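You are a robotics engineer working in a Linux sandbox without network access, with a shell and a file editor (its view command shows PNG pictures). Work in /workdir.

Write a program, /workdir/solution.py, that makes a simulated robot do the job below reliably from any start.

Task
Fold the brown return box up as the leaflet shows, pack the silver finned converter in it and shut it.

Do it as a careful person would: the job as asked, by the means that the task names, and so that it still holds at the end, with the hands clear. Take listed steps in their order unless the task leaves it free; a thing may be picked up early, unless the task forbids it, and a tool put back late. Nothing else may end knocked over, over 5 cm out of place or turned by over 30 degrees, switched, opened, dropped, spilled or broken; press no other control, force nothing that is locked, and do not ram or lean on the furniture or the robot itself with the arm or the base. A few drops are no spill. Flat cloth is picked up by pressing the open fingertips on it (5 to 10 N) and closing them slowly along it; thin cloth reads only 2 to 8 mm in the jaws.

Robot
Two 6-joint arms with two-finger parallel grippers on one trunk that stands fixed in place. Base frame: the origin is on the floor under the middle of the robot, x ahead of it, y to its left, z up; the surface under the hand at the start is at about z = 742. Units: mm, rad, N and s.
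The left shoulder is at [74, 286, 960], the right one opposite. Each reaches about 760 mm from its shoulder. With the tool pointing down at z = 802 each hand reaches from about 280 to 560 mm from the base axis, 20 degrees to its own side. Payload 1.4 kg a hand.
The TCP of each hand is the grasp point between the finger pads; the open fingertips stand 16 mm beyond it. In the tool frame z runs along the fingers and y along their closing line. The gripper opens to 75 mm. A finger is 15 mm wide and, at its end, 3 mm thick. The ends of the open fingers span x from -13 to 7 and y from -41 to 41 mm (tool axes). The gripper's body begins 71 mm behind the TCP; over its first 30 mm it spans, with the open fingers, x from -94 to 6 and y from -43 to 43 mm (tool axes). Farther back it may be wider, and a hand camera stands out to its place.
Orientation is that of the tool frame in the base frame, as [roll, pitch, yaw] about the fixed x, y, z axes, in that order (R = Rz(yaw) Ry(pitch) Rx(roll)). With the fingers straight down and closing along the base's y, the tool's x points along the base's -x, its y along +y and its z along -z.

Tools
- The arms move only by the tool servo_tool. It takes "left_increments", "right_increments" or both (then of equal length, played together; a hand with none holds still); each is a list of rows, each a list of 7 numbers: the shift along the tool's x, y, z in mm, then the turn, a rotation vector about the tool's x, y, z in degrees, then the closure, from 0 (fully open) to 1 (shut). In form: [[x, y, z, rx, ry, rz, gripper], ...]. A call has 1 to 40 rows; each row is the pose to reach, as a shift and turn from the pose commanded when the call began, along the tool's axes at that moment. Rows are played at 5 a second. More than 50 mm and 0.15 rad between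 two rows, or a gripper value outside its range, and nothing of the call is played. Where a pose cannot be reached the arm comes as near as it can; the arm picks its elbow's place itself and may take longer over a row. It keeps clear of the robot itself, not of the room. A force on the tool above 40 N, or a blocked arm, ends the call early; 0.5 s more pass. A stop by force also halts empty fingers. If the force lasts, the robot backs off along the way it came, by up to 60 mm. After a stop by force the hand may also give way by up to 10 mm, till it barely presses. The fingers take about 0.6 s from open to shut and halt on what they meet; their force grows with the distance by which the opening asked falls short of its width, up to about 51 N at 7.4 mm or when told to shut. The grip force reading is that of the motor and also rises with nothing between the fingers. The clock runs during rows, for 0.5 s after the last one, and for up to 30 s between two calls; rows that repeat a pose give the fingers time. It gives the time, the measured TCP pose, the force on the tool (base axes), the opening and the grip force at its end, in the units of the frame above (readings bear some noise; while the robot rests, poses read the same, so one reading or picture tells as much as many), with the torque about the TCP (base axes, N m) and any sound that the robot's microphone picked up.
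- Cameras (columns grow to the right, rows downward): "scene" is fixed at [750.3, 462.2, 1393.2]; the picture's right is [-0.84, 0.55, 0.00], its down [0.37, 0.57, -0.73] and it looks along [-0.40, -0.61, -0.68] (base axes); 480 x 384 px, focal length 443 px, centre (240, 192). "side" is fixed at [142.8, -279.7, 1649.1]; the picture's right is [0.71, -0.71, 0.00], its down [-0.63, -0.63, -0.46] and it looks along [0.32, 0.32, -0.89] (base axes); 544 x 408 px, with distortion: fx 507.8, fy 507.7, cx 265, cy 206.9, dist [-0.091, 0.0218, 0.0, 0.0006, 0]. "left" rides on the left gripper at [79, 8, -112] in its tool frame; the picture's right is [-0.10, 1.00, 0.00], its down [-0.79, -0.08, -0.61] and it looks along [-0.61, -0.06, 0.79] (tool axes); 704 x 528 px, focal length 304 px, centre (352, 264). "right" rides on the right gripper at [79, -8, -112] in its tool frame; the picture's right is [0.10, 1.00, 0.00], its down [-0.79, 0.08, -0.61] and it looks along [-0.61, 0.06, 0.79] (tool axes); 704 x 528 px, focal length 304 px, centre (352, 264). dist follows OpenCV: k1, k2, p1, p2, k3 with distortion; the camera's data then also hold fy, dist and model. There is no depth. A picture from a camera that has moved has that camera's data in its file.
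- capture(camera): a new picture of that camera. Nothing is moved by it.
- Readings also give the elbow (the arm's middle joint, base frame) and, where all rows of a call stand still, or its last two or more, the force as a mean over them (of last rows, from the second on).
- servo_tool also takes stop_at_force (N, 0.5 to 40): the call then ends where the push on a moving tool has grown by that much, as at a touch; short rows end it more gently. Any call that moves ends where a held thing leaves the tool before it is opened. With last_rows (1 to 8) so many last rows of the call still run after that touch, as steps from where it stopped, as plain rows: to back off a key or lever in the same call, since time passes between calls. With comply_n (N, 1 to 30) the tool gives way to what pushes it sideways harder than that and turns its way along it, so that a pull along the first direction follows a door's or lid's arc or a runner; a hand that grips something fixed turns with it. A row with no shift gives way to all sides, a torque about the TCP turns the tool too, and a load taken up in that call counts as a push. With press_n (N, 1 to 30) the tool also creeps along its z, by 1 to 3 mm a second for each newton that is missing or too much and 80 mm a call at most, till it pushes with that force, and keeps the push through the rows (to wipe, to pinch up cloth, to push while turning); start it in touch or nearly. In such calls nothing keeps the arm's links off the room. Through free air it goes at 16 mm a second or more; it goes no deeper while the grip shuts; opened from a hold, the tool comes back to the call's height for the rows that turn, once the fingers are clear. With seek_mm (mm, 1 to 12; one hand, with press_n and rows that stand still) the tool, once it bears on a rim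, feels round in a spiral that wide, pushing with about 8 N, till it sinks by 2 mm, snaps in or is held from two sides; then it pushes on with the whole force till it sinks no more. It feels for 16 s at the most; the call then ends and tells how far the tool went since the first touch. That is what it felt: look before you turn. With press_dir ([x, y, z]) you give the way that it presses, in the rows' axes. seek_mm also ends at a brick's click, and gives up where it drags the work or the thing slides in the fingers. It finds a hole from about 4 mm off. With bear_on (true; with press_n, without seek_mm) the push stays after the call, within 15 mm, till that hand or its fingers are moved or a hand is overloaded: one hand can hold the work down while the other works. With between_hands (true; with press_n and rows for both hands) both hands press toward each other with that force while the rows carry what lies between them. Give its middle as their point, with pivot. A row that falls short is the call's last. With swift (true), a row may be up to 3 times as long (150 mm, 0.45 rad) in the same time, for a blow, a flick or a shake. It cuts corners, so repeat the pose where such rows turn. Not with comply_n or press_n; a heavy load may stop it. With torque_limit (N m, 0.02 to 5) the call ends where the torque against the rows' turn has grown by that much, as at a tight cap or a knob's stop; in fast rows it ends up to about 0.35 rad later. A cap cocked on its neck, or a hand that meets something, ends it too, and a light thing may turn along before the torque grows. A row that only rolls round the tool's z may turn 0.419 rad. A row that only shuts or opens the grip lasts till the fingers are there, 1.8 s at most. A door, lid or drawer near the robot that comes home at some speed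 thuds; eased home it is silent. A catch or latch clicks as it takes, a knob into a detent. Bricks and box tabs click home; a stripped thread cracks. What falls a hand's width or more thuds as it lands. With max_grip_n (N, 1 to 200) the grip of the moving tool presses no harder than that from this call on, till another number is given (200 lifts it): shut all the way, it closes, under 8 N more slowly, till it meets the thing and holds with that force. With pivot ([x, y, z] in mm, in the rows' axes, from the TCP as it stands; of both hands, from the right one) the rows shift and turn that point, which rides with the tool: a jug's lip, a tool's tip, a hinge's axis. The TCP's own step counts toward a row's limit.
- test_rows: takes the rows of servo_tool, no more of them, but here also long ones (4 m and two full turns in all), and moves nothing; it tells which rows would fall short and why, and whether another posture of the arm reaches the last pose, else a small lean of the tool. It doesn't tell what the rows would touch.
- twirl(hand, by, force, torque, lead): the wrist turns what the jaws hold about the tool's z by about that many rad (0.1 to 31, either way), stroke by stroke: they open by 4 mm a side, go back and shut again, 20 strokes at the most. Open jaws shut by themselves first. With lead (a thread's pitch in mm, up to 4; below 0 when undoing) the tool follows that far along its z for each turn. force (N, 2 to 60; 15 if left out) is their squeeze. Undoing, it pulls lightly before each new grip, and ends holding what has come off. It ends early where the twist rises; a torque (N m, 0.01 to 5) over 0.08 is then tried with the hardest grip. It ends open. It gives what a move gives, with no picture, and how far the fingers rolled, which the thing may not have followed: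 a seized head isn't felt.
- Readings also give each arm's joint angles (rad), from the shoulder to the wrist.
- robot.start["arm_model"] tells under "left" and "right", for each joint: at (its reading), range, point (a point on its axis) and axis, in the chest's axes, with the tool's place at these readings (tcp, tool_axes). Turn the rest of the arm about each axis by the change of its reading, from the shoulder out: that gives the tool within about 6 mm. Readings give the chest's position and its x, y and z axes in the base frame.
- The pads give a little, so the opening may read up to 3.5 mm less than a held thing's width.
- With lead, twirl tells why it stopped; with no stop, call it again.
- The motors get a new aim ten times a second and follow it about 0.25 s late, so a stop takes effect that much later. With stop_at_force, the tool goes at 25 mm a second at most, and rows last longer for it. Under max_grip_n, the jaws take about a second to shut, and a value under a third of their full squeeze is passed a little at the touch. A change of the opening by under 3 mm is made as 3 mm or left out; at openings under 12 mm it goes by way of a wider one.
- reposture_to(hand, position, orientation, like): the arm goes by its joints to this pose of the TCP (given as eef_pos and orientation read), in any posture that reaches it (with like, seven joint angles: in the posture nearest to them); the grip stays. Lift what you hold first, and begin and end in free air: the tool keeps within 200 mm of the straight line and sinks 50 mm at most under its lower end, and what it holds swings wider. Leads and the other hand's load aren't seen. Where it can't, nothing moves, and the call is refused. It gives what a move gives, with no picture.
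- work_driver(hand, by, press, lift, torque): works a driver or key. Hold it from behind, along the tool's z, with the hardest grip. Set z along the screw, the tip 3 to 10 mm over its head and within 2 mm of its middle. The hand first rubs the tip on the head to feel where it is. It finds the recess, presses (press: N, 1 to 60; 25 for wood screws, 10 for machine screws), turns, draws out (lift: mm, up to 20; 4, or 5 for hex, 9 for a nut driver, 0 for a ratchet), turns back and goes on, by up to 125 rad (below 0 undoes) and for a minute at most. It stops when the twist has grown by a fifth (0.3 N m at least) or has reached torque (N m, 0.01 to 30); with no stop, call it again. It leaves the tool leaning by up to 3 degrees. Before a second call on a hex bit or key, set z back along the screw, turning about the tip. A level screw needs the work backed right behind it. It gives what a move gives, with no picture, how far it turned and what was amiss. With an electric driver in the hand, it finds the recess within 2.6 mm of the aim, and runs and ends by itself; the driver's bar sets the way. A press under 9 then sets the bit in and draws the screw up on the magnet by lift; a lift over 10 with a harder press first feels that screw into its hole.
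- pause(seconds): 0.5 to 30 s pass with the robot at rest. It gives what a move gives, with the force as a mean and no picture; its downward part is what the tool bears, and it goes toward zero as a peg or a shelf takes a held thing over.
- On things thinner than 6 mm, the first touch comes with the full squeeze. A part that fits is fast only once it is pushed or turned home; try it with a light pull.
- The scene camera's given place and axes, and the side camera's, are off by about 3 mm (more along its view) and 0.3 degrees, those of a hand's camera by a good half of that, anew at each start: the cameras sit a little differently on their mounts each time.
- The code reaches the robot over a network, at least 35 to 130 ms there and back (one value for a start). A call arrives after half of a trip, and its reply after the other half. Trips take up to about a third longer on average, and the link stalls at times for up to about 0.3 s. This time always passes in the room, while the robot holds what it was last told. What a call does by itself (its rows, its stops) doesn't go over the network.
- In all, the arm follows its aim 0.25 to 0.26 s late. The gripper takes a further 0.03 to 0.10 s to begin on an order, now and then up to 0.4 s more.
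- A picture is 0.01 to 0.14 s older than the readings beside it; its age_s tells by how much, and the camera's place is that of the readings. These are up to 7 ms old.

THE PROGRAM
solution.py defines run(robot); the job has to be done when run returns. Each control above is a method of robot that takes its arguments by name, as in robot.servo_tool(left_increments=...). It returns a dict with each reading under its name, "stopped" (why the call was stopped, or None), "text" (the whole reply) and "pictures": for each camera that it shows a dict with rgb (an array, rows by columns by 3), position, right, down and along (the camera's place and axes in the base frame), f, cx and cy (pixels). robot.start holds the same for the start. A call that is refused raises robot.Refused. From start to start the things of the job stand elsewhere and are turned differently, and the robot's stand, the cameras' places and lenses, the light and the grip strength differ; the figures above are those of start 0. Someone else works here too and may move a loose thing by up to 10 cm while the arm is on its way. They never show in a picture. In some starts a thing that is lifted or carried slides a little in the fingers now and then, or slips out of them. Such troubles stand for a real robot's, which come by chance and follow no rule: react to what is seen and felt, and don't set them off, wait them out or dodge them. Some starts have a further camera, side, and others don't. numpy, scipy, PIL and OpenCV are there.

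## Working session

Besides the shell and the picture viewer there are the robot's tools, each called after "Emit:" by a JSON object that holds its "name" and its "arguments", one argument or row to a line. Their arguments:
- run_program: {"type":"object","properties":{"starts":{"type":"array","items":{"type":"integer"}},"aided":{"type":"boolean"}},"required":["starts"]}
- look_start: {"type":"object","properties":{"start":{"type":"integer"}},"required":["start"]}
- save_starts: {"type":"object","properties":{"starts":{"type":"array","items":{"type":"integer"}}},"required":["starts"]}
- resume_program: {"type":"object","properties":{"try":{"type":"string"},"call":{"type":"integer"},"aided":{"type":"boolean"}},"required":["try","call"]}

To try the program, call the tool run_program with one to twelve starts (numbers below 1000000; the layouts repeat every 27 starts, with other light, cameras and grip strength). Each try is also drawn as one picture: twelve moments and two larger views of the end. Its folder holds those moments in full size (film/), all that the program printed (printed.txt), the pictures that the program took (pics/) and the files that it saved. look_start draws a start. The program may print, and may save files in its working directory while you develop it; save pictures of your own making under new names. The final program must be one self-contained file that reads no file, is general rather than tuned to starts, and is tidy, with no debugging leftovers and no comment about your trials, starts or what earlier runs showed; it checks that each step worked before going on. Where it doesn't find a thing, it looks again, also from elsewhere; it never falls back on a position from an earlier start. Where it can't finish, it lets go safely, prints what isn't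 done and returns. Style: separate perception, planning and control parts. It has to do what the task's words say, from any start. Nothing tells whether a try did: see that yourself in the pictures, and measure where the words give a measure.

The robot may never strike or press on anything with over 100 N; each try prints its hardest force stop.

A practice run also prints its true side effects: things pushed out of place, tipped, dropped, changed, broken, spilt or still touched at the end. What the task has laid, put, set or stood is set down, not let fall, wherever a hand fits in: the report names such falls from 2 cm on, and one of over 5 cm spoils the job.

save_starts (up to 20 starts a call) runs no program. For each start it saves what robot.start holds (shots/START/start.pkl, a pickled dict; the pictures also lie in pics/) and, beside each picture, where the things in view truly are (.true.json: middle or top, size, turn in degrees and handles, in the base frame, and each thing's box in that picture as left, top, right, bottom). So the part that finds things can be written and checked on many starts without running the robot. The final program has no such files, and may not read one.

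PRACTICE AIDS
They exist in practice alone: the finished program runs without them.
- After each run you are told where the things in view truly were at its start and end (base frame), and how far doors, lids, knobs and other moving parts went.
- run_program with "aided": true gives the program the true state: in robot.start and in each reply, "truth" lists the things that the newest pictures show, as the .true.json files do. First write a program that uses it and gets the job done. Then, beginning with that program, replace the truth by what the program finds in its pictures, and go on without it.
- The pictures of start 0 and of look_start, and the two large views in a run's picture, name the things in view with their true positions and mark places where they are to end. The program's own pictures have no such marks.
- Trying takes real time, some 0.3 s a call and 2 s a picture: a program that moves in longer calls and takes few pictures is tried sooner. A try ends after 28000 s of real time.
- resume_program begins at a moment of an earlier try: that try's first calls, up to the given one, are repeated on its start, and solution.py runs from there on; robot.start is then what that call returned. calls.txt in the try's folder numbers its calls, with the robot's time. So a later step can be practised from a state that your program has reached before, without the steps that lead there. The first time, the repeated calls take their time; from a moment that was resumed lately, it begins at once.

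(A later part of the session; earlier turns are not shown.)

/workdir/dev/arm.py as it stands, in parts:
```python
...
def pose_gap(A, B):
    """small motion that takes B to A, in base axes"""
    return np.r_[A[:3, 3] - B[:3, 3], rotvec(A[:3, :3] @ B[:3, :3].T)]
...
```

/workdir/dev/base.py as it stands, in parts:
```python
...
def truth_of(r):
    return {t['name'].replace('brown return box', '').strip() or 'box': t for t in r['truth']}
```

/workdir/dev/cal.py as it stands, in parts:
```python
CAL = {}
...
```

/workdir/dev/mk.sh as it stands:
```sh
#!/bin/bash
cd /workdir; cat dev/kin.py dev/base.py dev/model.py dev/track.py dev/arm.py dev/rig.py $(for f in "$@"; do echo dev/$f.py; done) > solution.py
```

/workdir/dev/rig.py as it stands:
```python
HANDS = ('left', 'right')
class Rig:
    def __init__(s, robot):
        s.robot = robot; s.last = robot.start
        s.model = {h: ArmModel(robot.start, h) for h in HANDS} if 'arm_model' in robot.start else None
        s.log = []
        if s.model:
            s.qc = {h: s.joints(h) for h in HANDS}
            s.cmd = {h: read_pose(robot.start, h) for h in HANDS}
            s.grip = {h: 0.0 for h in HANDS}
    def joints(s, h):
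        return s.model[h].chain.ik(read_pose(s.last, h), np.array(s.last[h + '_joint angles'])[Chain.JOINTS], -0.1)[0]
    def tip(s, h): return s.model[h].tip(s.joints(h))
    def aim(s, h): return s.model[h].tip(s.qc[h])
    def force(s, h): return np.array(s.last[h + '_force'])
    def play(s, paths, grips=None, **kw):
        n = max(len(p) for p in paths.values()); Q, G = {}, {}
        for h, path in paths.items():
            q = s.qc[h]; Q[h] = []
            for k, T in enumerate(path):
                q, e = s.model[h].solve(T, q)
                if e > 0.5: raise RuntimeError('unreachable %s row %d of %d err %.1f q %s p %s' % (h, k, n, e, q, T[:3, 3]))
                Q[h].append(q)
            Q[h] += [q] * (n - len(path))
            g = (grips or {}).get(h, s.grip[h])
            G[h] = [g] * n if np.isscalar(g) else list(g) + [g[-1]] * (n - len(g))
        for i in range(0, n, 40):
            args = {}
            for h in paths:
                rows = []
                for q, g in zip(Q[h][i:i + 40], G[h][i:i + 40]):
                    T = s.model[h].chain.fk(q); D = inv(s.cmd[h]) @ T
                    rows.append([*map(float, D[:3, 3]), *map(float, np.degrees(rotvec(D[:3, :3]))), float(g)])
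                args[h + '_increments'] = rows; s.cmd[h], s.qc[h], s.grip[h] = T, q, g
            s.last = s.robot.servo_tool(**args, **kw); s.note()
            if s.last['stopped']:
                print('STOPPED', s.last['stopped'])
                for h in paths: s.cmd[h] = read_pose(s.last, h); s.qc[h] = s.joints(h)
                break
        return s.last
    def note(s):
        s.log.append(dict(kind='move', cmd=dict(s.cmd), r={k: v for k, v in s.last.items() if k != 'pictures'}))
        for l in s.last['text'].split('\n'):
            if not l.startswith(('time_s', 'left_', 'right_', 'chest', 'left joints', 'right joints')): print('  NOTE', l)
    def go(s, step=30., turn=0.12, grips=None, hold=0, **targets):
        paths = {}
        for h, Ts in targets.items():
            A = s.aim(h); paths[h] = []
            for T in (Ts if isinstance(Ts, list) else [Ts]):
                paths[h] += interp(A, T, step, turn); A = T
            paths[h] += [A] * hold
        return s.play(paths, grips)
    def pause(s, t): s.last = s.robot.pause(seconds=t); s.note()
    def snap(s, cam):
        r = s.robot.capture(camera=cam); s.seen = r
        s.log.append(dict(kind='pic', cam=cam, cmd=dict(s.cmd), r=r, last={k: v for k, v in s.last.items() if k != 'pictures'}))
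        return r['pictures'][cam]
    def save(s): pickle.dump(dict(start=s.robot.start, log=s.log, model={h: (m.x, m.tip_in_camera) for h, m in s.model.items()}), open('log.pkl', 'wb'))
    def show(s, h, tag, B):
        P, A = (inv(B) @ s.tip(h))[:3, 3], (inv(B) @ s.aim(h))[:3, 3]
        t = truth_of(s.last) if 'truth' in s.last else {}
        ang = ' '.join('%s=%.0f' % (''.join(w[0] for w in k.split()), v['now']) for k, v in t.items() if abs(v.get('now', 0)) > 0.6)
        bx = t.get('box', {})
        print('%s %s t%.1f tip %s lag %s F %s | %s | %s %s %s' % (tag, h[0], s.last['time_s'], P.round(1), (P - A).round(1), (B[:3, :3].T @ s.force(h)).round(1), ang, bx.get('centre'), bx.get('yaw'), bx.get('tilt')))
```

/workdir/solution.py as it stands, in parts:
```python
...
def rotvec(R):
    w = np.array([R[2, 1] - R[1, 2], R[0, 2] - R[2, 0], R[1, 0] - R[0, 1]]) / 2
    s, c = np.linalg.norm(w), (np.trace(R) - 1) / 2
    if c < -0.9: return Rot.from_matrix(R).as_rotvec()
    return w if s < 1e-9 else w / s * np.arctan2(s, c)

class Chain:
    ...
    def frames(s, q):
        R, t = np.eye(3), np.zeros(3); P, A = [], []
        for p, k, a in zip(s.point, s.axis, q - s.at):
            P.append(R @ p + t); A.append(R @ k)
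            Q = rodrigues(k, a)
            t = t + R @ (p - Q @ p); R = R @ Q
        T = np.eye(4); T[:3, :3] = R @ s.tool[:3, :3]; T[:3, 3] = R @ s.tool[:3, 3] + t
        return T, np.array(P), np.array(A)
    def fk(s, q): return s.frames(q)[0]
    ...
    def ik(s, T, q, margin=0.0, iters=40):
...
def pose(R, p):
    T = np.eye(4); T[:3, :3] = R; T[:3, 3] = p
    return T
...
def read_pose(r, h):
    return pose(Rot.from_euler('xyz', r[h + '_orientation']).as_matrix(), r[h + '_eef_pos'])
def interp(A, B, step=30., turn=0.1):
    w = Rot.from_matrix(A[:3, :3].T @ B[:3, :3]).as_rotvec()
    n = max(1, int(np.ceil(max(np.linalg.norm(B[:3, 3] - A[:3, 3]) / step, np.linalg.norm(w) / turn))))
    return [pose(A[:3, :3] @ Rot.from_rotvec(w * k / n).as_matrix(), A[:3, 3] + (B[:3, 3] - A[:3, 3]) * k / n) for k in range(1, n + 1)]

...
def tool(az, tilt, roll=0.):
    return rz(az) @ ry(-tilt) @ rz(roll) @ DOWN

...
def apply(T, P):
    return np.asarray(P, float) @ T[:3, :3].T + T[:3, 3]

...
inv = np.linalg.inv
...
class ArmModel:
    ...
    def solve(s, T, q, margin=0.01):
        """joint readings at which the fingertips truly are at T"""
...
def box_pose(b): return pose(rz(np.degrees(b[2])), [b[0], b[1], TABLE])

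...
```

```bash
cd /workdir; python3 - <<'E'
import re
s=open('dev/rig.py').read()
s=s.replace('''class Rig:''','''STIFF = np.array([80, 80, 80, 40, 10, 10.])
class Aim:
    """fingertip pose T, with force F (base axes) to be put on the world at point `at` (tool axes from the tips' middle)"""
    def __init__(s, T, F=(0, 0, 0), at=(0, 0, 0), grip=None): s.T, s.F, s.at, s.grip = T, np.array(F, float), np.array(at, float), grip
def between(A, B, step, turn):
    P = interp(A.T, B.T, step, turn); n = len(P)
    return [Aim(T, A.F + (B.F - A.F) * (k + 1) / n, B.at, A.grip + (B.grip - A.grip) * (k + 1) / n) for k, T in enumerate(P)]
class Rig:''')
a=s.index('    def play'); b=s.index('    def note')
s=s[:a]+'''    def plan(s, h, path):
        q = s.qd[h]; out = []; m = s.model[h]
        for k, a in enumerate(path):
            q, e = m.solve(a.T, q)
            if e > 0.5: raise RuntimeError('unreachable %s row %d of %d err %.1f q %s p %s' % (h, k, len(path), e, q, a.T[:3, 3]))
            _, P, A = m.chain.frames(q)
            tau = np.cross(A, apply(a.T, a.at) - P) @ a.F / 1000
            out.append((q, np.clip(q + tau / STIFF, m.chain.lo + 0.005, m.chain.hi - 0.005), a))
        return out
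    def play(s, paths, **kw):
        n = max(len(p) for p in paths.values()); Q = {}
        for h, path in paths.items():
            Q[h] = s.plan(h, path); Q[h] += Q[h][-1:] * (n - len(path))
        for i in range(0, n, 40):
            args = {}
            for h in paths:
                rows = []
                for qd, q, a in Q[h][i:i + 40]:
                    T = s.model[h].chain.fk(q); D = inv(s.cmd[h]) @ T
                    rows.append([*map(float, D[:3, 3]), *map(float, np.degrees(rotvec(D[:3, :3]))), float(a.grip)])
                args[h + '_increments'] = rows; s.cmd[h], s.qc[h], s.qd[h], s.now[h] = T, q, qd, a
            s.last = s.robot.servo_tool(**args, **kw); s.note()
            if s.last['stopped']:
                print('STOPPED', s.last['stopped'])
                for h in paths: s.cmd[h] = read_pose(s.last, h); s.qd[h] = s.qc[h] = s.joints(h); s.now[h] = Aim(s.tip(h), grip=s.now[h].grip)
                break
        return s.last
'''+s[b:]
a=s.index('    def go'); b=s.index('    def pause')
s=s[:a]+'''    def go(s, step=30., turn=0.12, hold=0, **targets):
        paths = {}
        for h, Ts in targets.items():
            A = s.now[h]; A = Aim(s.model[h].tip(s.qd[h]), A.F, A.at, A.grip); paths[h] = []
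            for T in (Ts if isinstance(Ts, list) else [Ts]):
                T = T if isinstance(T, Aim) else Aim(T)
                T = Aim(T.T, T.F, T.at, A.grip if T.grip is None else T.grip)
                paths[h] += between(A, T, step, turn); A = T
            paths[h] += [A] * hold
        return s.play(paths)
'''+s[b:]
s=s.replace("s.grip = {h: 0.0 for h in HANDS}","s.qd = dict(s.qc); s.now = {h: Aim(s.tip(h), grip=0.0) for h in HANDS}")
s=s.replace("cmd=dict(s.cmd), r={k","cmd=dict(s.cmd), now=dict(s.now), r={k").replace("now=dict(s.now)","now={h: dict(vars(a)) for h, a in s.now.items()}")
s=s.replace("P, A = (inv(B) @ s.tip(h))[:3, 3], (inv(B) @ s.aim(h))[:3, 3]","P, A = apply(inv(B) @ s.tip(h), s.now[h].at), apply(inv(B) @ s.now[h].T, s.now[h].at)")
s=s.replace("'%s=%.0f'","'%s=%.1f'")
open('dev/rig.py','w').write(s)
c=open('dev/cal.py').read()
c+="\nCAL[1]['left'][1][0][3], CAL[1]['left'][1][1][3], CAL[1]['left'][1][2][3] = 1.7625, -14.236, 147.954\n"
open('dev/cal.py','w').write(c)
E
cat > dev/e4.py <<'E'
def run(robot):
    g = Rig(robot); c = CAL[1]; B = box_pose(c['box'])
    for h in HANDS: g.model[h].x, g.model[h].tip_in_camera = map(np.array, c[h])
    def at(p, az, tilt, roll, F=(0, 0, 0), y=0., grip=None):
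        R = tool(az, tilt, roll); o = np.array([0, y, 0.])
        return Aim(B @ pose(R, np.array(p, float) - R @ o), B[:3, :3] @ F, o, grip)
    R = lambda z, f=0: at((0, -55, z), 90, 25, 0, (0, 0, -f), grip=0.1)
    tilt = 35
    print(tool(-90, tilt, 90))
    L = lambda v, z, F=(0, 0, 0): at((0, v, z), -90, tilt, 90, F, y=30., grip=0.2)
    g.go(left=L(150, 90), right=R(90))
    g.go(left=L(130, 15), right=R(12), hold=3)
    g.go(right=R(3), left=L(130, 0), step=5, hold=2); g.show('right', '', B); g.show('left', '', B); g.snap('right')
    g.go(right=R(3, 12), left=L(128, 0, (0, 0, -2)), step=5, hold=3); g.show('right', '', B); g.show('left', '', B); g.snap('right')
    g.go(left=L(119.5, 0, (0, 0, -1)), step=3, hold=1); g.show('left', 'touch', B)
    g.go(left=L(119.5, 0, (0, -6, -1)), hold=2); g.show('left', 'push', B)
    g.snap('left')
    for a in (0, 3, 6, 9, 12, 16, 22, 30):
        r = np.radians(a); g.go(left=L(81.5 + 38 * np.cos(r), 38 * np.sin(r), (0, -6 * np.cos(r), 1.5 - 6 * np.sin(r))), step=2, hold=1); g.show('left', 'a%d' % a, B)
    g.snap('left'); g.show('right', '', B)
    g.save()
E
dev/mk.sh cal e4; cat > /tmp/fake2.py <<'E'
import sys,pickle,numpy as np
src=open('/workdir/solution.py').read(); G={}; exec(src,G)
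from scipy.spatial.transform import Rotation as Rot
class R:
    class Refused(Exception): pass
    def __init__(s,n):
        s.start=pickle.load(open(f'/workdir/shots/{n}/start.pkl','rb')); s.cur={k:v for k,v in s.start.items() if k not in('truth','arm_model')}
        s.cur['text']='time_s'; s.cur['stopped']=None
        s.ch={h:G['Chain'](s.start,h) for h in('left','right')}
    def servo_tool(s,**k):
        s.cur=dict(s.cur)
        for h in('left','right'):
            rows=k.get(h+'_increments')
            if not rows: continue
            assert len(rows)<=40
            T0=G['read_pose'](s.cur,h); q=np.array(s.cur[h+'_joint angles'])[G['Chain'].JOINTS]; prev=np.eye(4)
            for r in rows:
                D=G['pose'](Rot.from_rotvec(np.radians(r[3:6])).as_matrix(),r[:3]); T=T0@D
                d=np.linalg.inv(prev)@D; prev=D
                assert np.linalg.norm(d[:3,3])<50 and np.linalg.norm(G['rotvec'](d[:3,:3]))<0.15,('row too long',d)
                q,e=s.ch[h].ik(T,q,0)
            s.cur[h+'_eef_pos']=T[:3,3]; s.cur[h+'_orientation']=Rot.from_matrix(T[:3,:3]).as_euler('xyz'); s.cur[h+'_joint angles']=np.insert(q,2,0)
            n=len(rows)
        s.cur['time_s']+=n*.2+.5
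        return s.cur
    def pause(s,seconds): return s.cur
    def capture(s,camera): return dict(pictures=s.start['pictures'])
import os; os.chdir('/tmp')
G['run'](R(int(sys.argv[1])))
E
python3 /tmp/fake2.py 1 2>&1 | tail -30
```

```text
[[-1.    0.    0.  ]
 [-0.    0.82 -0.57]
 [-0.   -0.57 -0.82]]
 r t7.1 tip [  0. -55.   3.] lag [ 0. -0. -0.] F [ 0.1 -0.  -0.6] |  | None None None
 l t7.1 tip [  0. 130.  -0.] lag [ 0. -0. -0.] F [-0.4 -0.  -0.8] |  | None None None
Traceback (most recent call last):
  File "/tmp/fake2.py", line 29, in <module>
    G['run'](R(int(sys.argv[1])))
    ~~~~~~~~^^^^^^^^^^^^^^^^^^^^^
  File "<string>", line 487, in run
  File "<string>", line 455, in go
  File "<string>", line 436, in play
  File "/tmp/fake2.py", line 20, in servo_tool
    assert np.linalg.norm(d[:3,3])<50 and np.linalg.norm(G['rotvec'](d[:3,:3]))<0.15,('row too long',d)
           ^^^^^^^^^^^^^^^^^^^^^^^^^^^^^^^^^^^^^^^^^^^^^^^^^^^^^^^^^^^^^^^^^^^^^^^^^
AssertionError: ('row too long', array([[ 1.  , -0.04,  0.08, 32.37],
       [ 0.03,  1.  ,  0.08, 26.81],
       [-0.08, -0.08,  0.99, 28.69],
       [ 0.  ,  0.  ,  0.  ,  1.  ]]))
```

```bash
cd /workdir; python3 - <<'E'
s=open('dev/rig.py').read()
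s=s.replace('''        for i in range(0, n, 40):
            args = {}
''','''        fine = {h: [] for h in Q}; prev = {h: s.qc[h] for h in Q}
        for k in range(n):
            gaps = [pose_gap(s.model[h].chain.fk(Q[h][k][1]), s.model[h].chain.fk(prev[h])) for h in Q]
            m = int(max(max(np.linalg.norm(d[:3]) / 42, np.linalg.norm(d[3:]) / 0.13) for d in gaps)) + 1
            for h in Q:
                qd, q, a = Q[h][k]
                fine[h] += [(qd, prev[h] + (q - prev[h]) * (j + 1) / m, a) for j in range(m)]; prev[h] = q
        Q = fine; n = len(Q[h])
        for i in range(0, n, 40):
            args = {}
''')
open('dev/rig.py','w').write(s)
s=open('dev/e4.py').read()
s=s.replace("at((0, -55, z), 90, 25, 0, (0, 0, -f), grip=0.1)","at((0, -50, z), 45, 20, -20, (0, 0, -f), grip=0.3)")
open('dev/e4.py','w').write(s)
E
dev/mk.sh cal e4; python3 /tmp/fake2.py 1 2>&1 | tail -30
```

```text
[[-1.    0.    0.  ]
 [-0.    0.82 -0.57]
 [-0.   -0.57 -0.82]]
 r t5.3 tip [  0. -50.   3.] lag [ 0. -0. -0.] F [ 0.1 -0.  -0.6] |  | None None None
 l t5.3 tip [  0. 130.  -0.] lag [ 0. -0. -0.] F [-0.4 -0.  -0.8] |  | None None None
 r t6.8 tip [-28.  -69.8 -37.3] lag [-28.  -19.8 -40.3] F [ 0.1 -0.  -0.6] |  | None None None
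 l t6.8 tip [ -1.7 131.2  -3.9] lag [-1.7  3.2 -3.9] F [-0.4 -0.  -0.8] |  | None None None
touch l t8.1 tip [ -0.8 121.1  -2. ] lag [-0.8  1.6 -2. ] F [-0.4 -0.  -0.8] |  | None None None
push l t9.2 tip [-3.5 99.9  9.1] lag [ -3.5 -19.6   9.1] F [-0.4 -0.  -0.8] |  | None None None
a0 l t10.1 tip [-1.7 96.  14.6] lag [ -1.7 -23.5  14.6] F [-0.4 -0.  -0.8] |  | None None None
a3 l t11.0 tip [-1.9 96.5 15.8] lag [ -1.9 -22.9  13.9] F [-0.4 -0.  -0.8] |  | None None None
a6 l t11.9 tip [-2.2 96.9 17.1] lag [ -2.2 -22.4  13.1] F [-0.4 -0.  -0.8] |  | None None None
a9 l t12.8 tip [-2.4 97.3 18.3] lag [ -2.4 -21.7  12.4] F [-0.4 -0.  -0.8] |  | None None None
a12 l t13.7 tip [-2.6 97.6 19.5] lag [ -2.6 -21.   11.6] F [-0.4 -0.  -0.8] |  | None None None
a16 l t14.8 tip [-2.9 98.  21. ] lag [ -2.9 -20.   10.5] F [-0.4 -0.  -0.8] |  | None None None
a22 l t15.9 tip [-3.3 98.3 23. ] lag [ -3.3 -18.4   8.8] F [-0.4 -0.  -0.8] |  | None None None
a30 l t17.2 tip [-3.7 98.5 25.4] lag [ -3.7 -15.9   6.4] F [-0.4 -0.  -0.8] |  | None None None
 r t17.2 tip [-28.  -69.8 -37.3] lag [-28.  -19.8 -40.3] F [ 0.1 -0.  -0.6] |  | None None None
```

Emit:
{"name": "run_program", "arguments": {
  "starts": [1],
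  "aided": true
}}

```text
start 1: the program ran to its end; ended at 18 s after 18 calls; force stops 0; side effects: pk box is still touched; picture: runs/008_start1/film.png
truly, at the start (base frame, mm): brown return box middle [386.0, 92.0, 741.0], turned -77.0 degrees; silver finned converter middle [328.0, -132.0, 752.0], turned 17.0 degrees; brown return box inside top [387.0, 93.0, 743.0], turned -77.0 degrees; brown return box left side middle [364.0, 191.0, 741.0], turned to 0.0 degrees (shut 90.0, open 0.0); brown return box left front ear middle [296.0, 175.0, 741.0], turned to -0.0 degrees (shut 90.0, open 0.0); brown return box right front ear middle [340.0, -21.0, 741.0], turned to -0.0 degrees (shut 90.0, open 0.0); brown return box left back ear middle [430.0, 205.0, 741.0], turned to 0.0 degrees (shut 90.0, open 0.0); brown return box front wall middle [319.0, 77.0, 741.0], turned to -0.0 degrees (shut 90.0, open 0.0); brown return box wall top middle [297.0, 73.0, 741.0], turned to -0.0 degrees (shut 90.0, open 0.0); brown return box back wall middle [452.0, 107.0, 741.0], turned to 0.0 degrees (shut 90.0, open 0.0); brown return box inner wall middle [276.0, 68.0, 741.0], turned to 0.0 degrees (shut 90.0, open 0.0); brown return box right side middle [408.0, -6.0, 741.0], turned to 0.0 degrees (shut 90.0, open 0.0); brown return box left lid wing middle [497.0, 209.0, 741.0], turned to 0.0 degrees (shut 90.0, open 0.0); brown return box lid middle [514.0, 121.0, 741.0], turned to 0.0 degrees (shut 90.0, open 0.0); burnt fan middle [279.0, -280.0, 754.0], turned -96.0 degrees; tray middle [410.0, -260.0, 754.0], turned -90.0 degrees
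truly, at the end (base frame, mm): brown return box middle [386.0, 92.0, 741.0], turned -77.0 degrees; silver finned converter middle [328.0, -132.0, 752.0], turned 17.0 degrees; brown return box inside top [388.0, 93.0, 743.0], turned -77.0 degrees; brown return box right side middle [408.0, -6.0, 741.0], turned to 0.1 degrees (shut 90.0, open 0.0); brown return box left side middle [364.0, 190.0, 742.0], turned to -0.0 degrees (shut 90.0, open 0.0); brown return box right front ear middle [340.0, -21.0, 742.0], turned to 0.0 degrees (shut 90.0, open 0.0); brown return box left front ear middle [296.0, 175.0, 742.0], turned to -0.0 degrees (shut 90.0, open 0.0); brown return box right back ear middle [474.0, 9.0, 741.0], turned to 0.1 degrees (shut 90.0, open 0.0); brown return box front wall middle [319.0, 77.0, 742.0], turned to -0.0 degrees (shut 90.0, open 0.0); brown return box back wall middle [453.0, 107.0, 741.0], turned to 0.1 degrees (shut 90.0, open 0.0); brown return box left back ear middle [430.0, 205.0, 742.0], turned to 0.1 degrees (shut 90.0, open 0.0); brown return box wall top middle [297.0, 72.0, 742.0], turned to -0.0 degrees (shut 90.0, open 0.0); brown return box inner wall middle [276.0, 68.0, 742.0], turned to -0.0 degrees (shut 90.0, open 0.0); brown return box right lid wing middle [536.0, 33.0, 742.0], turned to -0.0 degrees (shut 90.0, open 0.0); brown return box lid middle [514.0, 121.0, 742.0], turned to -0.0 degrees (shut 90.0, open 0.0); brown return box left lid wing middle [497.0, 209.0, 742.0], turned to -0.0 degrees (shut 90.0, open 0.0)
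truly, parts that move: brown return box left side turns from 90 (shut) to 0 (open) degrees: 0 at the start, 0 to 0 on the way, -0 at the end; brown return box left front ear turns from 90 (shut) to 0 (open) degrees: -0 at the start, -0 to -0 on the way, -0 at the end; brown return box right front ear turns from 90 (shut) to 0 (open) degrees: -0 at the start, -0 to -0 on the way, 0 at the end; brown return box left back ear turns from 90 (shut) to 0 (open) degrees: 0 at the start, 0 to 0.1 on the way, 0.1 at the end; brown return box front wall turns from 90 (shut) to 0 (open) degrees: -0 at the start, -0 to -0 on the way, -0 at the end; brown return box wall top turns from 90 (shut) to 0 (open) degrees: -0 at the start, -0 to -0 on the way, -0 at the end; brown return box back wall turns from 90 (shut) to 0 (open) degrees: 0 at the start, 0 to 0.1 on the way, 0.1 at the end; brown return box inner wall turns from 90 (shut) to 0 (open) degrees: 0 at the start, 0 to 0 on the way, -0 at the end
[[-1.    0.    0.  ]
 [-0.    0.82 -0.57]
 [-0.   -0.57 -0.82]]
 r t5.5 tip [  3.2 -49.6   8.7] lag [3.2 0.4 5.7] F [1.3 0.  1.6] |  | [386.0, 92.0, 741.0] -77.0 0
 l t5.5 tip [  1.7 130.4   2.9] lag [1.7 0.4 2.9] F [ 0.2 -0.5  0.9] |  | [386.0, 92.0, 741.0] -77.0 0
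 r t7.2 tip [  1.6 -50.3   6. ] lag [ 1.6 -0.3  3. ] F [-1.6 -1.1 12.6] |  | [386.0, 92.0, 741.0] -77.0 0
 l t7.2 tip [  0.1 131.2   0.7] lag [0.1 3.2 0.7] F [-1.6  0.5  3.4] |  | [386.0, 92.0, 741.0] -77.0 0
touch l t8.6 tip [  0.4 124.1   0.8] lag [0.4 4.6 0.8] F [-1.   1.5  2.2] |  | [386.0, 92.0, 741.0] -77.0 0
push l t9.7 tip [ -4.  103.8   8.7] lag [ -4.  -15.7   8.7] F [-1.2  1.   1. ] |  | [386.0, 92.0, 741.0] -77.0 0
a0 l t10.8 tip [-3.9 98.2 12.4] lag [ -3.9 -21.3  12.4] F [ 0.4  0.5 -0.6] |  | [386.0, 92.0, 741.0] -77.0 0
a3 l t11.7 tip [-2.6 98.3 13. ] lag [ -2.6 -21.1  11. ] F [-0.7  0.8 -0.6] |  | [386.0, 92.0, 741.0] -77.0 0
a6 l t12.7 tip [-2.5 98.4 15. ] lag [ -2.5 -20.9  11.1] F [-1.1  0.9 -1.1] |  | [386.0, 92.0, 741.0] -77.0 0
a9 l t13.6 tip [-3.3 98.4 16.5] lag [ -3.3 -20.6  10.6] F [-0.3 -0.1 -1.1] |  | [386.0, 92.0, 741.0] -77.0 0
a12 l t14.6 tip [-2.4 97.9 18.3] lag [ -2.4 -20.8  10.4] F [ 1.4  0.1 -0.5] |  | [386.0, 92.0, 741.0] -77.0 0
a16 l t15.7 tip [-2.7 98.2 20.2] lag [ -2.7 -19.8   9.7] F [ 1.1 -0.1 -0.3] |  | [386.0, 92.0, 741.0] -77.0 0
a22 l t16.9 tip [-4.4 98.8 22.3] lag [ -4.4 -17.9   8. ] F [-0.3  0.1 -0.7] |  | [386.0, 92.0, 741.0] -77.0 0
a30 l t18.2 tip [-5.1 98.6 23.5] lag [ -5.1 -15.8   4.5] F [-0.9  0.5 -0.1] |  | [386.0, 92.0, 741.0] -77.0 0
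 r t18.2 tip [  1.8 -50.5   5.8] lag [ 1.8 -0.5  2.8] F [-1.2 -0.6 12.6] |  | [386.0, 92.0, 741.0] -77.0 0
```

```bash
cd /workdir; cat > dev/e4.py <<'E'
def run(robot):
    g = Rig(robot); c = CAL[1]; B = box_pose(c['box'])
    for h in HANDS: g.model[h].x, g.model[h].tip_in_camera = map(np.array, c[h])
    def at(p, az, tilt, roll, F=(0, 0, 0), y=0., grip=None):
        R = tool(az, tilt, roll); o = np.array([0, y, 0.])
        return Aim(B @ pose(R, np.array(p, float) - R @ o), B[:3, :3] @ F, o, grip)
    R = lambda z, f=0: at((0, -50, z), 45, 20, 0, (0, 0, -f), grip=0.3)
    L = lambda v, z, F=(0, 0, 0): at((0, v, z), -90, tilt, 90, F, y=30., grip=0.2)
    tilt = 10
    g.go(left=L(150, 90), right=R(90))
    g.go(left=L(130, 15), right=R(12), hold=3)
    g.go(right=R(5), step=5, hold=2); g.show('right', '', B)
    g.go(right=R(3, 14), step=5, hold=3); g.show('right', '', B)
    for tilt in (10, 30, 50):
        print('TILT', tilt)
        g.go(left=L(132, 15), hold=1)
        g.go(left=L(128, 1, (0, 0, -4)), step=5, hold=2); g.show('left', 'down', B); g.snap('left')
        g.go(left=L(120, 1, (0, -2, -4)), step=3, hold=1); g.show('left', 'touch', B)
        g.go(left=L(120, 1, (0, -5, -4)), hold=1); g.show('left', 'push', B)
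        g.go(left=L(120, 1, (0, -8, -4)), hold=1); g.show('left', 'push', B)
        g.snap('left')
        for f in (-2, -1, 0, 1, 2, 3, 4):
            g.go(left=L(120, 1, (0, -8, f)), hold=1); g.show('left', 'f%d' % f, B)
            if g.tip('left')[2, 3] - g.now['left'].T[2, 3] > 8: break
        g.snap('left')
        if truth_of(g.last)['left side']['now'] > 5: break
        g.go(left=L(110, 25))
    g.save()
E
dev/mk.sh cal e4; python3 /tmp/fake2.py 1 2>&1 | tail -3
```

```text
  File "<string>", line 507, in run
  File "<string>", line 128, in truth_of
KeyError: 'truth'
```

Emit:
{"name": "run_program", "arguments": {
  "starts": [1],
  "aided": true
}}

```text
start 1: the program ran to its end; ended at 20 s after 19 calls; force stops 0; side effects: pk box is still touched; pk box left side is still touched; picture: runs/009_start1/film.png
truly, at the start (base frame, mm): brown return box middle [386.0, 92.0, 741.0], turned -77.0 degrees; silver finned converter middle [328.0, -132.0, 752.0], turned 17.0 degrees; brown return box inside top [387.0, 93.0, 743.0], turned -77.0 degrees; brown return box left side middle [364.0, 191.0, 741.0], turned to 0.0 degrees (shut 90.0, open 0.0); brown return box left front ear middle [296.0, 175.0, 741.0], turned to -0.0 degrees (shut 90.0, open 0.0); brown return box right front ear middle [340.0, -21.0, 741.0], turned to -0.0 degrees (shut 90.0, open 0.0); brown return box left back ear middle [430.0, 205.0, 741.0], turned to 0.0 degrees (shut 90.0, open 0.0); brown return box front wall middle [319.0, 77.0, 741.0], turned to -0.0 degrees (shut 90.0, open 0.0); brown return box wall top middle [297.0, 73.0, 741.0], turned to -0.0 degrees (shut 90.0, open 0.0); brown return box back wall middle [452.0, 107.0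, 741.0], turned to 0.0 degrees (shut 90.0, open 0.0); brown return box inner wall middle [276.0, 68.0, 741.0], turned to 0.0 degrees (shut 90.0, open 0.0); brown return box right side middle [408.0, -6.0, 741.0], turned to 0.0 degrees (shut 90.0, open 0.0); brown return box left lid wing middle [497.0, 209.0, 741.0], turned to 0.0 degrees (shut 90.0, open 0.0); brown return box lid middle [514.0, 121.0, 741.0], turned to 0.0 degrees (shut 90.0, open 0.0); burnt fan middle [279.0, -280.0, 754.0], turned -96.0 degrees; tray middle [410.0, -260.0, 754.0], turned -90.0 degrees
truly, at the end (base frame, mm): brown return box middle [386.0, 92.0, 741.0], turned -77.0 degrees; silver finned converter middle [328.0, -132.0, 752.0], turned 17.0 degrees; brown return box inside top [388.0, 93.0, 743.0], turned -77.0 degrees; brown return box left side middle [364.0, 190.0, 744.0], turned to 7.3 degrees (shut 90.0, open 0.0); brown return box right side middle [408.0, -6.0, 741.0], turned to 0.1 degrees (shut 90.0, open 0.0); brown return box left front ear middle [297.0, 175.0, 744.0], turned to -0.0 degrees (shut 90.0, open 0.0); brown return box left back ear middle [430.0, 205.0, 744.0], turned to 0.0 degrees (shut 90.0, open 0.0); brown return box right front ear middle [340.0, -21.0, 742.0], turned to 0.0 degrees (shut 90.0, open 0.0); brown return box right back ear middle [474.0, 9.0, 741.0], turned to 0.1 degrees (shut 90.0, open 0.0); brown return box front wall middle [319.0, 77.0, 742.0], turned to 0.0 degrees (shut 90.0, open 0.0); brown return box back wall middle [453.0, 107.0, 741.0], turned to 0.1 degrees (shut 90.0, open 0.0); brown return box wall top middle [297.0, 72.0, 742.0], turned to -0.0 degrees (shut 90.0, open 0.0); brown return box inner wall middle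 [276.0, 68.0, 742.0], turned to -0.0 degrees (shut 90.0, open 0.0); brown return box left lid wing middle [497.0, 209.0, 742.0], turned to -0.0 degrees (shut 90.0, open 0.0); brown return box right lid wing middle [536.0, 33.0, 742.0], turned to 0.0 degrees (shut 90.0, open 0.0); brown return box lid middle [514.0, 121.0, 742.0], turned to -0.0 degrees (shut 90.0, open 0.0)
truly, parts that move: brown return box left side turns from 90 (shut) to 0 (open) degrees: 0 at the start, 0 to 7.3 on the way, 7.3 at the end; brown return box left front ear turns from 90 (shut) to 0 (open) degrees: -0 at the start, -0 to -0 on the way, -0 at the end; brown return box right front ear turns from 90 (shut) to 0 (open) degrees: -0 at the start, -0 to -0 on the way, 0 at the end; brown return box left back ear turns from 90 (shut) to 0 (open) degrees: 0 at the start, 0 to 0 on the way, 0 at the end; brown return box front wall turns from 90 (shut) to 0 (open) degrees: -0 at the start, -0 to -0 on the way, 0 at the end; brown return box wall top turns from 90 (shut) to 0 (open) degrees: -0 at the start, -0 to -0 on the way, -0 at the end; brown return box back wall turns from 90 (shut) to 0 (open) degrees: 0 at the start, 0 to 0.1 on the way, 0.1 at the end; brown return box inner wall turns from 90 (shut) to 0 (open) degrees: 0 at the start, 0 to 0 on the way, -0 at the end
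 r t6.3 tip [  1.5 -51.2   8.8] lag [ 1.5 -1.2  3.8] F [-0.2  0.   0.7] |  | [386.0, 92.0, 741.0] -77.0 0
 r t7.8 tip [ -1.6 -52.    3.3] lag [-1.6 -2.   0.3] F [-3.4 -2.6 15.8] |  | [386.0, 92.0, 741.0] -77.0 0
TILT 10
down l t10.3 tip [ -2.8 131.8  -0.4] lag [-2.8  3.8 -1.4] F [-1.   1.6  1.9] |  | [386.0, 92.0, 741.0] -77.0 0
touch l t11.8 tip [ -3.6 118.2  -0.2] lag [-3.6 -1.8 -1.2] F [-1.3  0.8  1.7] |  | [386.0, 92.0, 741.0] -77.0 0
push l t12.7 tip [ -4.  116.2   0.2] lag [-4.  -3.8 -0.8] F [-0.6  3.9  0.5] |  | [386.0, 92.0, 741.0] -77.0 0
push l t13.7 tip [ -4.3 115.4   0.3] lag [-4.3 -4.6 -0.7] F [3.1 5.6 0.4] |  | [386.0, 92.0, 741.0] -77.0 0
f-2 l t14.7 tip [ -4.2 115.3   0.3] lag [-4.2 -4.7 -0.7] F [ 0.4  5.8 -1.4] |  | [386.0, 92.0, 741.0] -77.0 0
f-1 l t15.6 tip [ -4.  115.3   1.8] lag [-4.  -4.7  0.8] F [ 2.3  6.  -2. ] | ls=2.1 | [386.0, 92.0, 741.0] -77.0 0
f0 l t16.6 tip [ -4.  115.2   2.1] lag [-4.  -4.8  1.1] F [-2.7  8.3 -0.7] | ls=2.9 | [386.0, 92.0, 741.0] -77.0 0
f1 l t17.5 tip [ -4.1 115.    3.8] lag [-4.1 -5.   2.8] F [ 2.1  5.8 -1.8] | ls=5.1 | [386.0, 92.0, 741.0] -77.0 0
f2 l t18.5 tip [ -4.1 115.    3.8] lag [-4.1 -5.   2.8] F [ 1.2  5.5 -2. ] | ls=5.2 | [386.0, 92.0, 741.0] -77.0 0
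f3 l t19.4 tip [ -3.8 114.9   4.7] lag [-3.8 -5.1  3.7] F [ 0.9  6.7 -1.9] | ls=6.8 | [386.0, 92.0, 741.0] -77.0 0
f4 l t20.4 tip [ -3.7 114.8   5.1] lag [-3.7 -5.2  4.1] F [ 1.1  5.3 -1.6] | ls=7.3 | [386.0, 92.0, 741.0] -77.0 0
```

```bash
cd /workdir; cat > dev/e4.py <<'E'
def run(robot):
    g = Rig(robot); c = CAL[1]; B = box_pose(c['box'])
    for h in HANDS: g.model[h].x, g.model[h].tip_in_camera = map(np.array, c[h])
    def at(p, az, tilt, roll, F=(0, 0, 0), y=0., grip=None):
        R = tool(az, tilt, roll); o = np.array([0, y, 0.])
        return Aim(B @ pose(R, np.array(p, float) - R @ o), B[:3, :3] @ F, o, grip)
    R = lambda z, f=0: at((0, -55, z), 45, 20, 0, (0, 0, -f), grip=0.3)
    L = lambda v, z, F=(0, 0, 0): at((0, v, z), -90, tilt, 90, F, y=30., grip=0.2)
    tilt = 20
    g.go(left=L(150, 90), right=R(90))
    g.go(left=L(130, 15), right=R(12), hold=3)
    g.go(right=R(5), step=5, hold=2)
    g.go(right=R(3, 14), step=5, hold=1); g.show('right', '', B)
    g.go(left=L(127, 1, (0, 0, -4)), step=5, hold=1); g.show('left', 'down', B)
    g.go(left=[L(120, 1, (0, -2, -4)), L(120, 1, (0, -5, -4)), L(120, 1, (0, -8, -4))], step=3, hold=1); g.show('left', 'push', B)
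    def arc(a, N, r=38, dz=0):
        c, s = np.cos(np.radians(a)), np.sin(np.radians(a))
        return L(81.5 + r * c, r * s + dz, (0, -N * c - 2 * s, -N * s + 2 * c))
    for a in (0, 8, 16, 24, 32):
        g.go(left=arc(a, 8), step=2, hold=1); g.show('left', 'a%d' % a, B)
    g.snap('left')
    g.go(left=L(135, 18), step=4, hold=3); g.show('left', 'off', B)
    g.pause(3); g.show('left', 'wait', B)
    for v, z in ((105, 12), (95, 20), (85, 22), (78, 22), (70, 22), (64, 20), (58, 16)):
        g.go(left=[L(130, 5), L(115, 5), L(v, z)] if v == 105 else L(v, z), step=4, hold=2); g.show('left', 'v%d' % v, B)
        g.go(left=L(v + 25, z - 4), step=8, hold=3); g.show('left', 'off', B)
    g.pause(10); g.show('left', 'wait', B)
    g.snap('left')
    g.save()
E
dev/mk.sh cal e4; python3 /tmp/fake2.py 1 2>&1 | tail -1
```

```text
wait l t50.6 tip [-0. 83. 12.] lag [-0.  0. -0.] F [-0.4 -0.  -0.8] |  | None None None
```

Emit:
{"name": "run_program", "arguments": {
  "starts": [1],
  "aided": true
}}

```text
start 1: the program ran to its end; ended at 67 s after 30 calls; force stops 0; side effects: pk box is still touched; pk box right side is still touched; picture: runs/010_start1/film.png
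truly, at the start (base frame, mm): brown return box middle [386.0, 92.0, 741.0], turned -77.0 degrees; silver finned converter middle [328.0, -132.0, 752.0], turned 17.0 degrees; brown return box inside top [387.0, 93.0, 743.0], turned -77.0 degrees; brown return box left side middle [364.0, 191.0, 741.0], turned to 0.0 degrees (shut 90.0, open 0.0); brown return box left front ear middle [296.0, 175.0, 741.0], turned to -0.0 degrees (shut 90.0, open 0.0); brown return box right front ear middle [340.0, -21.0, 741.0], turned to -0.0 degrees (shut 90.0, open 0.0); brown return box left back ear middle [430.0, 205.0, 741.0], turned to 0.0 degrees (shut 90.0, open 0.0); brown return box front wall middle [319.0, 77.0, 741.0], turned to -0.0 degrees (shut 90.0, open 0.0); brown return box wall top middle [297.0, 73.0, 741.0], turned to -0.0 degrees (shut 90.0, open 0.0); brown return box back wall middle [452.0, 107.0, 741.0], turned to 0.0 degrees (shut 90.0, open 0.0); brown return box inner wall middle [276.0, 68.0, 741.0], turned to 0.0 degrees (shut 90.0, open 0.0); brown return box right side middle [408.0, -6.0, 741.0], turned to 0.0 degrees (shut 90.0, open 0.0); brown return box left lid wing middle [497.0, 209.0, 741.0], turned to 0.0 degrees (shut 90.0, open 0.0); brown return box lid middle [514.0, 121.0, 741.0], turned to 0.0 degrees (shut 90.0, open 0.0); burnt fan middle [279.0, -280.0, 754.0], turned -96.0 degrees; tray middle [410.0, -260.0, 754.0], turned -90.0 degrees
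truly, at the end (base frame, mm): brown return box middle [386.0, 93.0, 741.0], turned -78.0 degrees; silver finned converter middle [328.0, -132.0, 752.0], turned 17.0 degrees; brown return box inside top [388.0, 93.0, 743.0], turned -78.0 degrees; brown return box right side middle [408.0, -6.0, 741.0], turned to 0.1 degrees (shut 90.0, open 0.0); brown return box left side middle [365.0, 191.0, 742.0], turned to 0.5 degrees (shut 90.0, open 0.0); brown return box right front ear middle [340.0, -20.0, 742.0], turned to 0.0 degrees (shut 90.0, open 0.0); brown return box right back ear middle [474.0, 9.0, 742.0], turned to 0.1 degrees (shut 90.0, open 0.0); brown return box left front ear middle [297.0, 176.0, 742.0], turned to -0.0 degrees (shut 90.0, open 0.0); brown return box left back ear middle [430.0, 205.0, 742.0], turned to 0.0 degrees (shut 90.0, open 0.0); brown return box front wall middle [320.0, 78.0, 742.0], turned to 0.0 degrees (shut 90.0, open 0.0); brown return box back wall middle [453.0, 107.0, 741.0], turned to 0.1 degrees (shut 90.0, open 0.0); brown return box wall top middle [298.0, 73.0, 742.0], turned to -0.0 degrees (shut 90.0, open 0.0); brown return box inner wall middle [276.0, 68.0, 742.0], turned to -0.0 degrees (shut 90.0, open 0.0); brown return box right lid wing middle [536.0, 33.0, 742.0], turned to 0.0 degrees (shut 90.0, open 0.0); brown return box left lid wing middle [497.0, 209.0, 742.0], turned to -0.0 degrees (shut 90.0, open 0.0); brown return box lid middle [514.0, 121.0, 742.0], turned to -0.0 degrees (shut 90.0, open 0.0)
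truly, parts that move: brown return box left side turns from 90 (shut) to 0 (open) degrees: 0 at the start, 0 to 3 on the way, 0.5 at the end; brown return box left front ear turns from 90 (shut) to 0 (open) degrees: -0 at the start, -0 to -0 on the way, -0 at the end; brown return box right front ear turns from 90 (shut) to 0 (open) degrees: -0 at the start, -0 to -0 on the way, 0 at the end; brown return box left back ear turns from 90 (shut) to 0 (open) degrees: 0 at the start, 0 to 0 on the way, 0 at the end; brown return box front wall turns from 90 (shut) to 0 (open) degrees: -0 at the start, -0 to -0 on the way, 0 at the end; brown return box wall top turns from 90 (shut) to 0 (open) degrees: -0 at the start, -0 to -0 on the way, -0 at the end; brown return box back wall turns from 90 (shut) to 0 (open) degrees: 0 at the start, 0 to 0.1 on the way, 0.1 at the end; brown return box inner wall turns from 90 (shut) to 0 (open) degrees: 0 at the start, 0 to 0 on the way, -0 at the end
l t10.5 tip [ -8.  115.9   0.9] lag [-8.  -4.1 -0.1] F [-1.7  5.  -0.4] |  | [386.0, 92.0, 741.0] -77.0 0
a0 l t11.5 tip [ -7.8 115.1   3.2] lag [-7.8 -4.4  3.2] F [-1.6  6.  -2.2] | ls=3.0 | [386.0, 92.0, 741.0] -77.0 0
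a8 l t12.8 tip [-8.1 89.8 16.5] lag [ -8.1 -29.3  11.2] F [-1.4  0.2 -0.8] |  | [386.0, 92.0, 741.0] -77.0 0
a16 l t14.2 tip [-4.6 86.6 20.1] lag [ -4.6 -31.4   9.6] F [ 2.3 -0.1 -2. ] |  | [386.0, 92.0, 741.0] -77.0 0
a24 l t15.6 tip [-5.  85.8 23.2] lag [ -5.  -30.5   7.8] F [-0.4  1.3 -0.4] |  | [386.0, 92.0, 741.0] -77.0 0
a32 l t16.9 tip [-5.6 83.7 26.6] lag [ -5.6 -30.    6.4] F [ 1.   0.8 -2. ] |  | [386.0, 92.0, 741.0] -77.0 0
off l t19.3 tip [ -1.6 134.9  17.6] lag [-1.6 -0.1 -0.4] F [ 0.9 -0.8 -0.7] |  | [386.0, 92.0, 741.0] -77.0 0
wait l t22.9 tip [ -1.6 135.   17.6] lag [-1.6  0.  -0.4] F [ 1.3 -0.5 -1. ] |  | [386.0, 92.0, 741.0] -77.0 0
v105 l t26.2 tip [ -0.7 106.4   9.3] lag [-0.7  1.4 -2.7] F [-0.3 -0.7  0.2] |  | [386.0, 92.0, 741.0] -77.0 0
off l t28.2 tip [ -1.1 130.2   6.1] lag [-1.1  0.2 -1.9] F [ 2.3 -0.3 -0.3] |  | [386.0, 92.0, 741.0] -77.0 0
v95 l t31.2 tip [-2.7 95.5 17.1] lag [-2.7  0.5 -2.9] F [ 0.1  0.7 -0.7] |  | [386.0, 92.0, 741.0] -77.0 0
off l t33.1 tip [  0.3 118.2  14.8] lag [ 0.3 -1.8 -1.2] F [ 1.  -0.8  0.2] |  | [386.0, 92.0, 741.0] -77.0 0
v85 l t35.9 tip [-0.8 85.1 22.7] lag [-0.8  0.1  0.7] F [-1.4  1.5  0.7] |  | [386.0, 92.0, 741.0] -77.0 0
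off l t37.9 tip [ -0.6 108.6  17. ] lag [-0.6 -1.4 -1. ] F [ 1.7 -1.4 -0.4] |  | [386.0, 92.0, 741.0] -77.0 0
v78 l t40.6 tip [ 0.7 77.4 23.3] lag [ 0.7 -0.6  1.3] F [-1.1  0.6 -0.3] |  | [386.0, 92.0, 741.0] -77.0 0
off l t42.6 tip [ -0.3 101.5  16.1] lag [-0.3 -1.5 -1.9] F [ 1.2 -1.1  0.1] |  | [386.0, 92.0, 741.0] -77.0 0
v70 l t45.4 tip [-1.  75.3 22.3] lag [-1.   5.3  0.3] F [1.1 3.1 0.6] |  | [386.0, 93.0, 741.0] -78.0 0
off l t47.4 tip [-1.3 94.8 16.8] lag [-1.3 -0.2 -1.2] F [ 1.3 -1.  -1. ] |  | [386.0, 93.0, 741.0] -78.0 0
v64 l t49.9 tip [-1.1 75.8 20.5] lag [-1.1 11.8  0.5] F [-0.8  6.1  2.8] |  | [386.0, 93.0, 741.0] -78.0 0
off l t51.9 tip [-0.8 89.5 14.4] lag [-0.8  0.5 -1.6] F [ 2.2 -0.8 -0.8] |  | [386.0, 93.0, 741.0] -78.0 0
v58 l t54.5 tip [-0.8 76.6 19.7] lag [-0.8 18.6  3.7] F [-1.2  9.2  4. ] |  | [386.0, 92.0, 741.0] -78.0 0
off l t56.4 tip [-0.7 82.1 12.1] lag [-0.7 -0.9  0.1] F [ 0.5 -0.7 -0.3] |  | [386.0, 92.0, 741.0] -78.0 0
wait l t66.9 tip [-0.8 82.4 11.9] lag [-0.8 -0.6 -0.1] F [ 0.5 -1.4  0.1] |  | [386.0, 93.0, 741.0] -78.0 0
```

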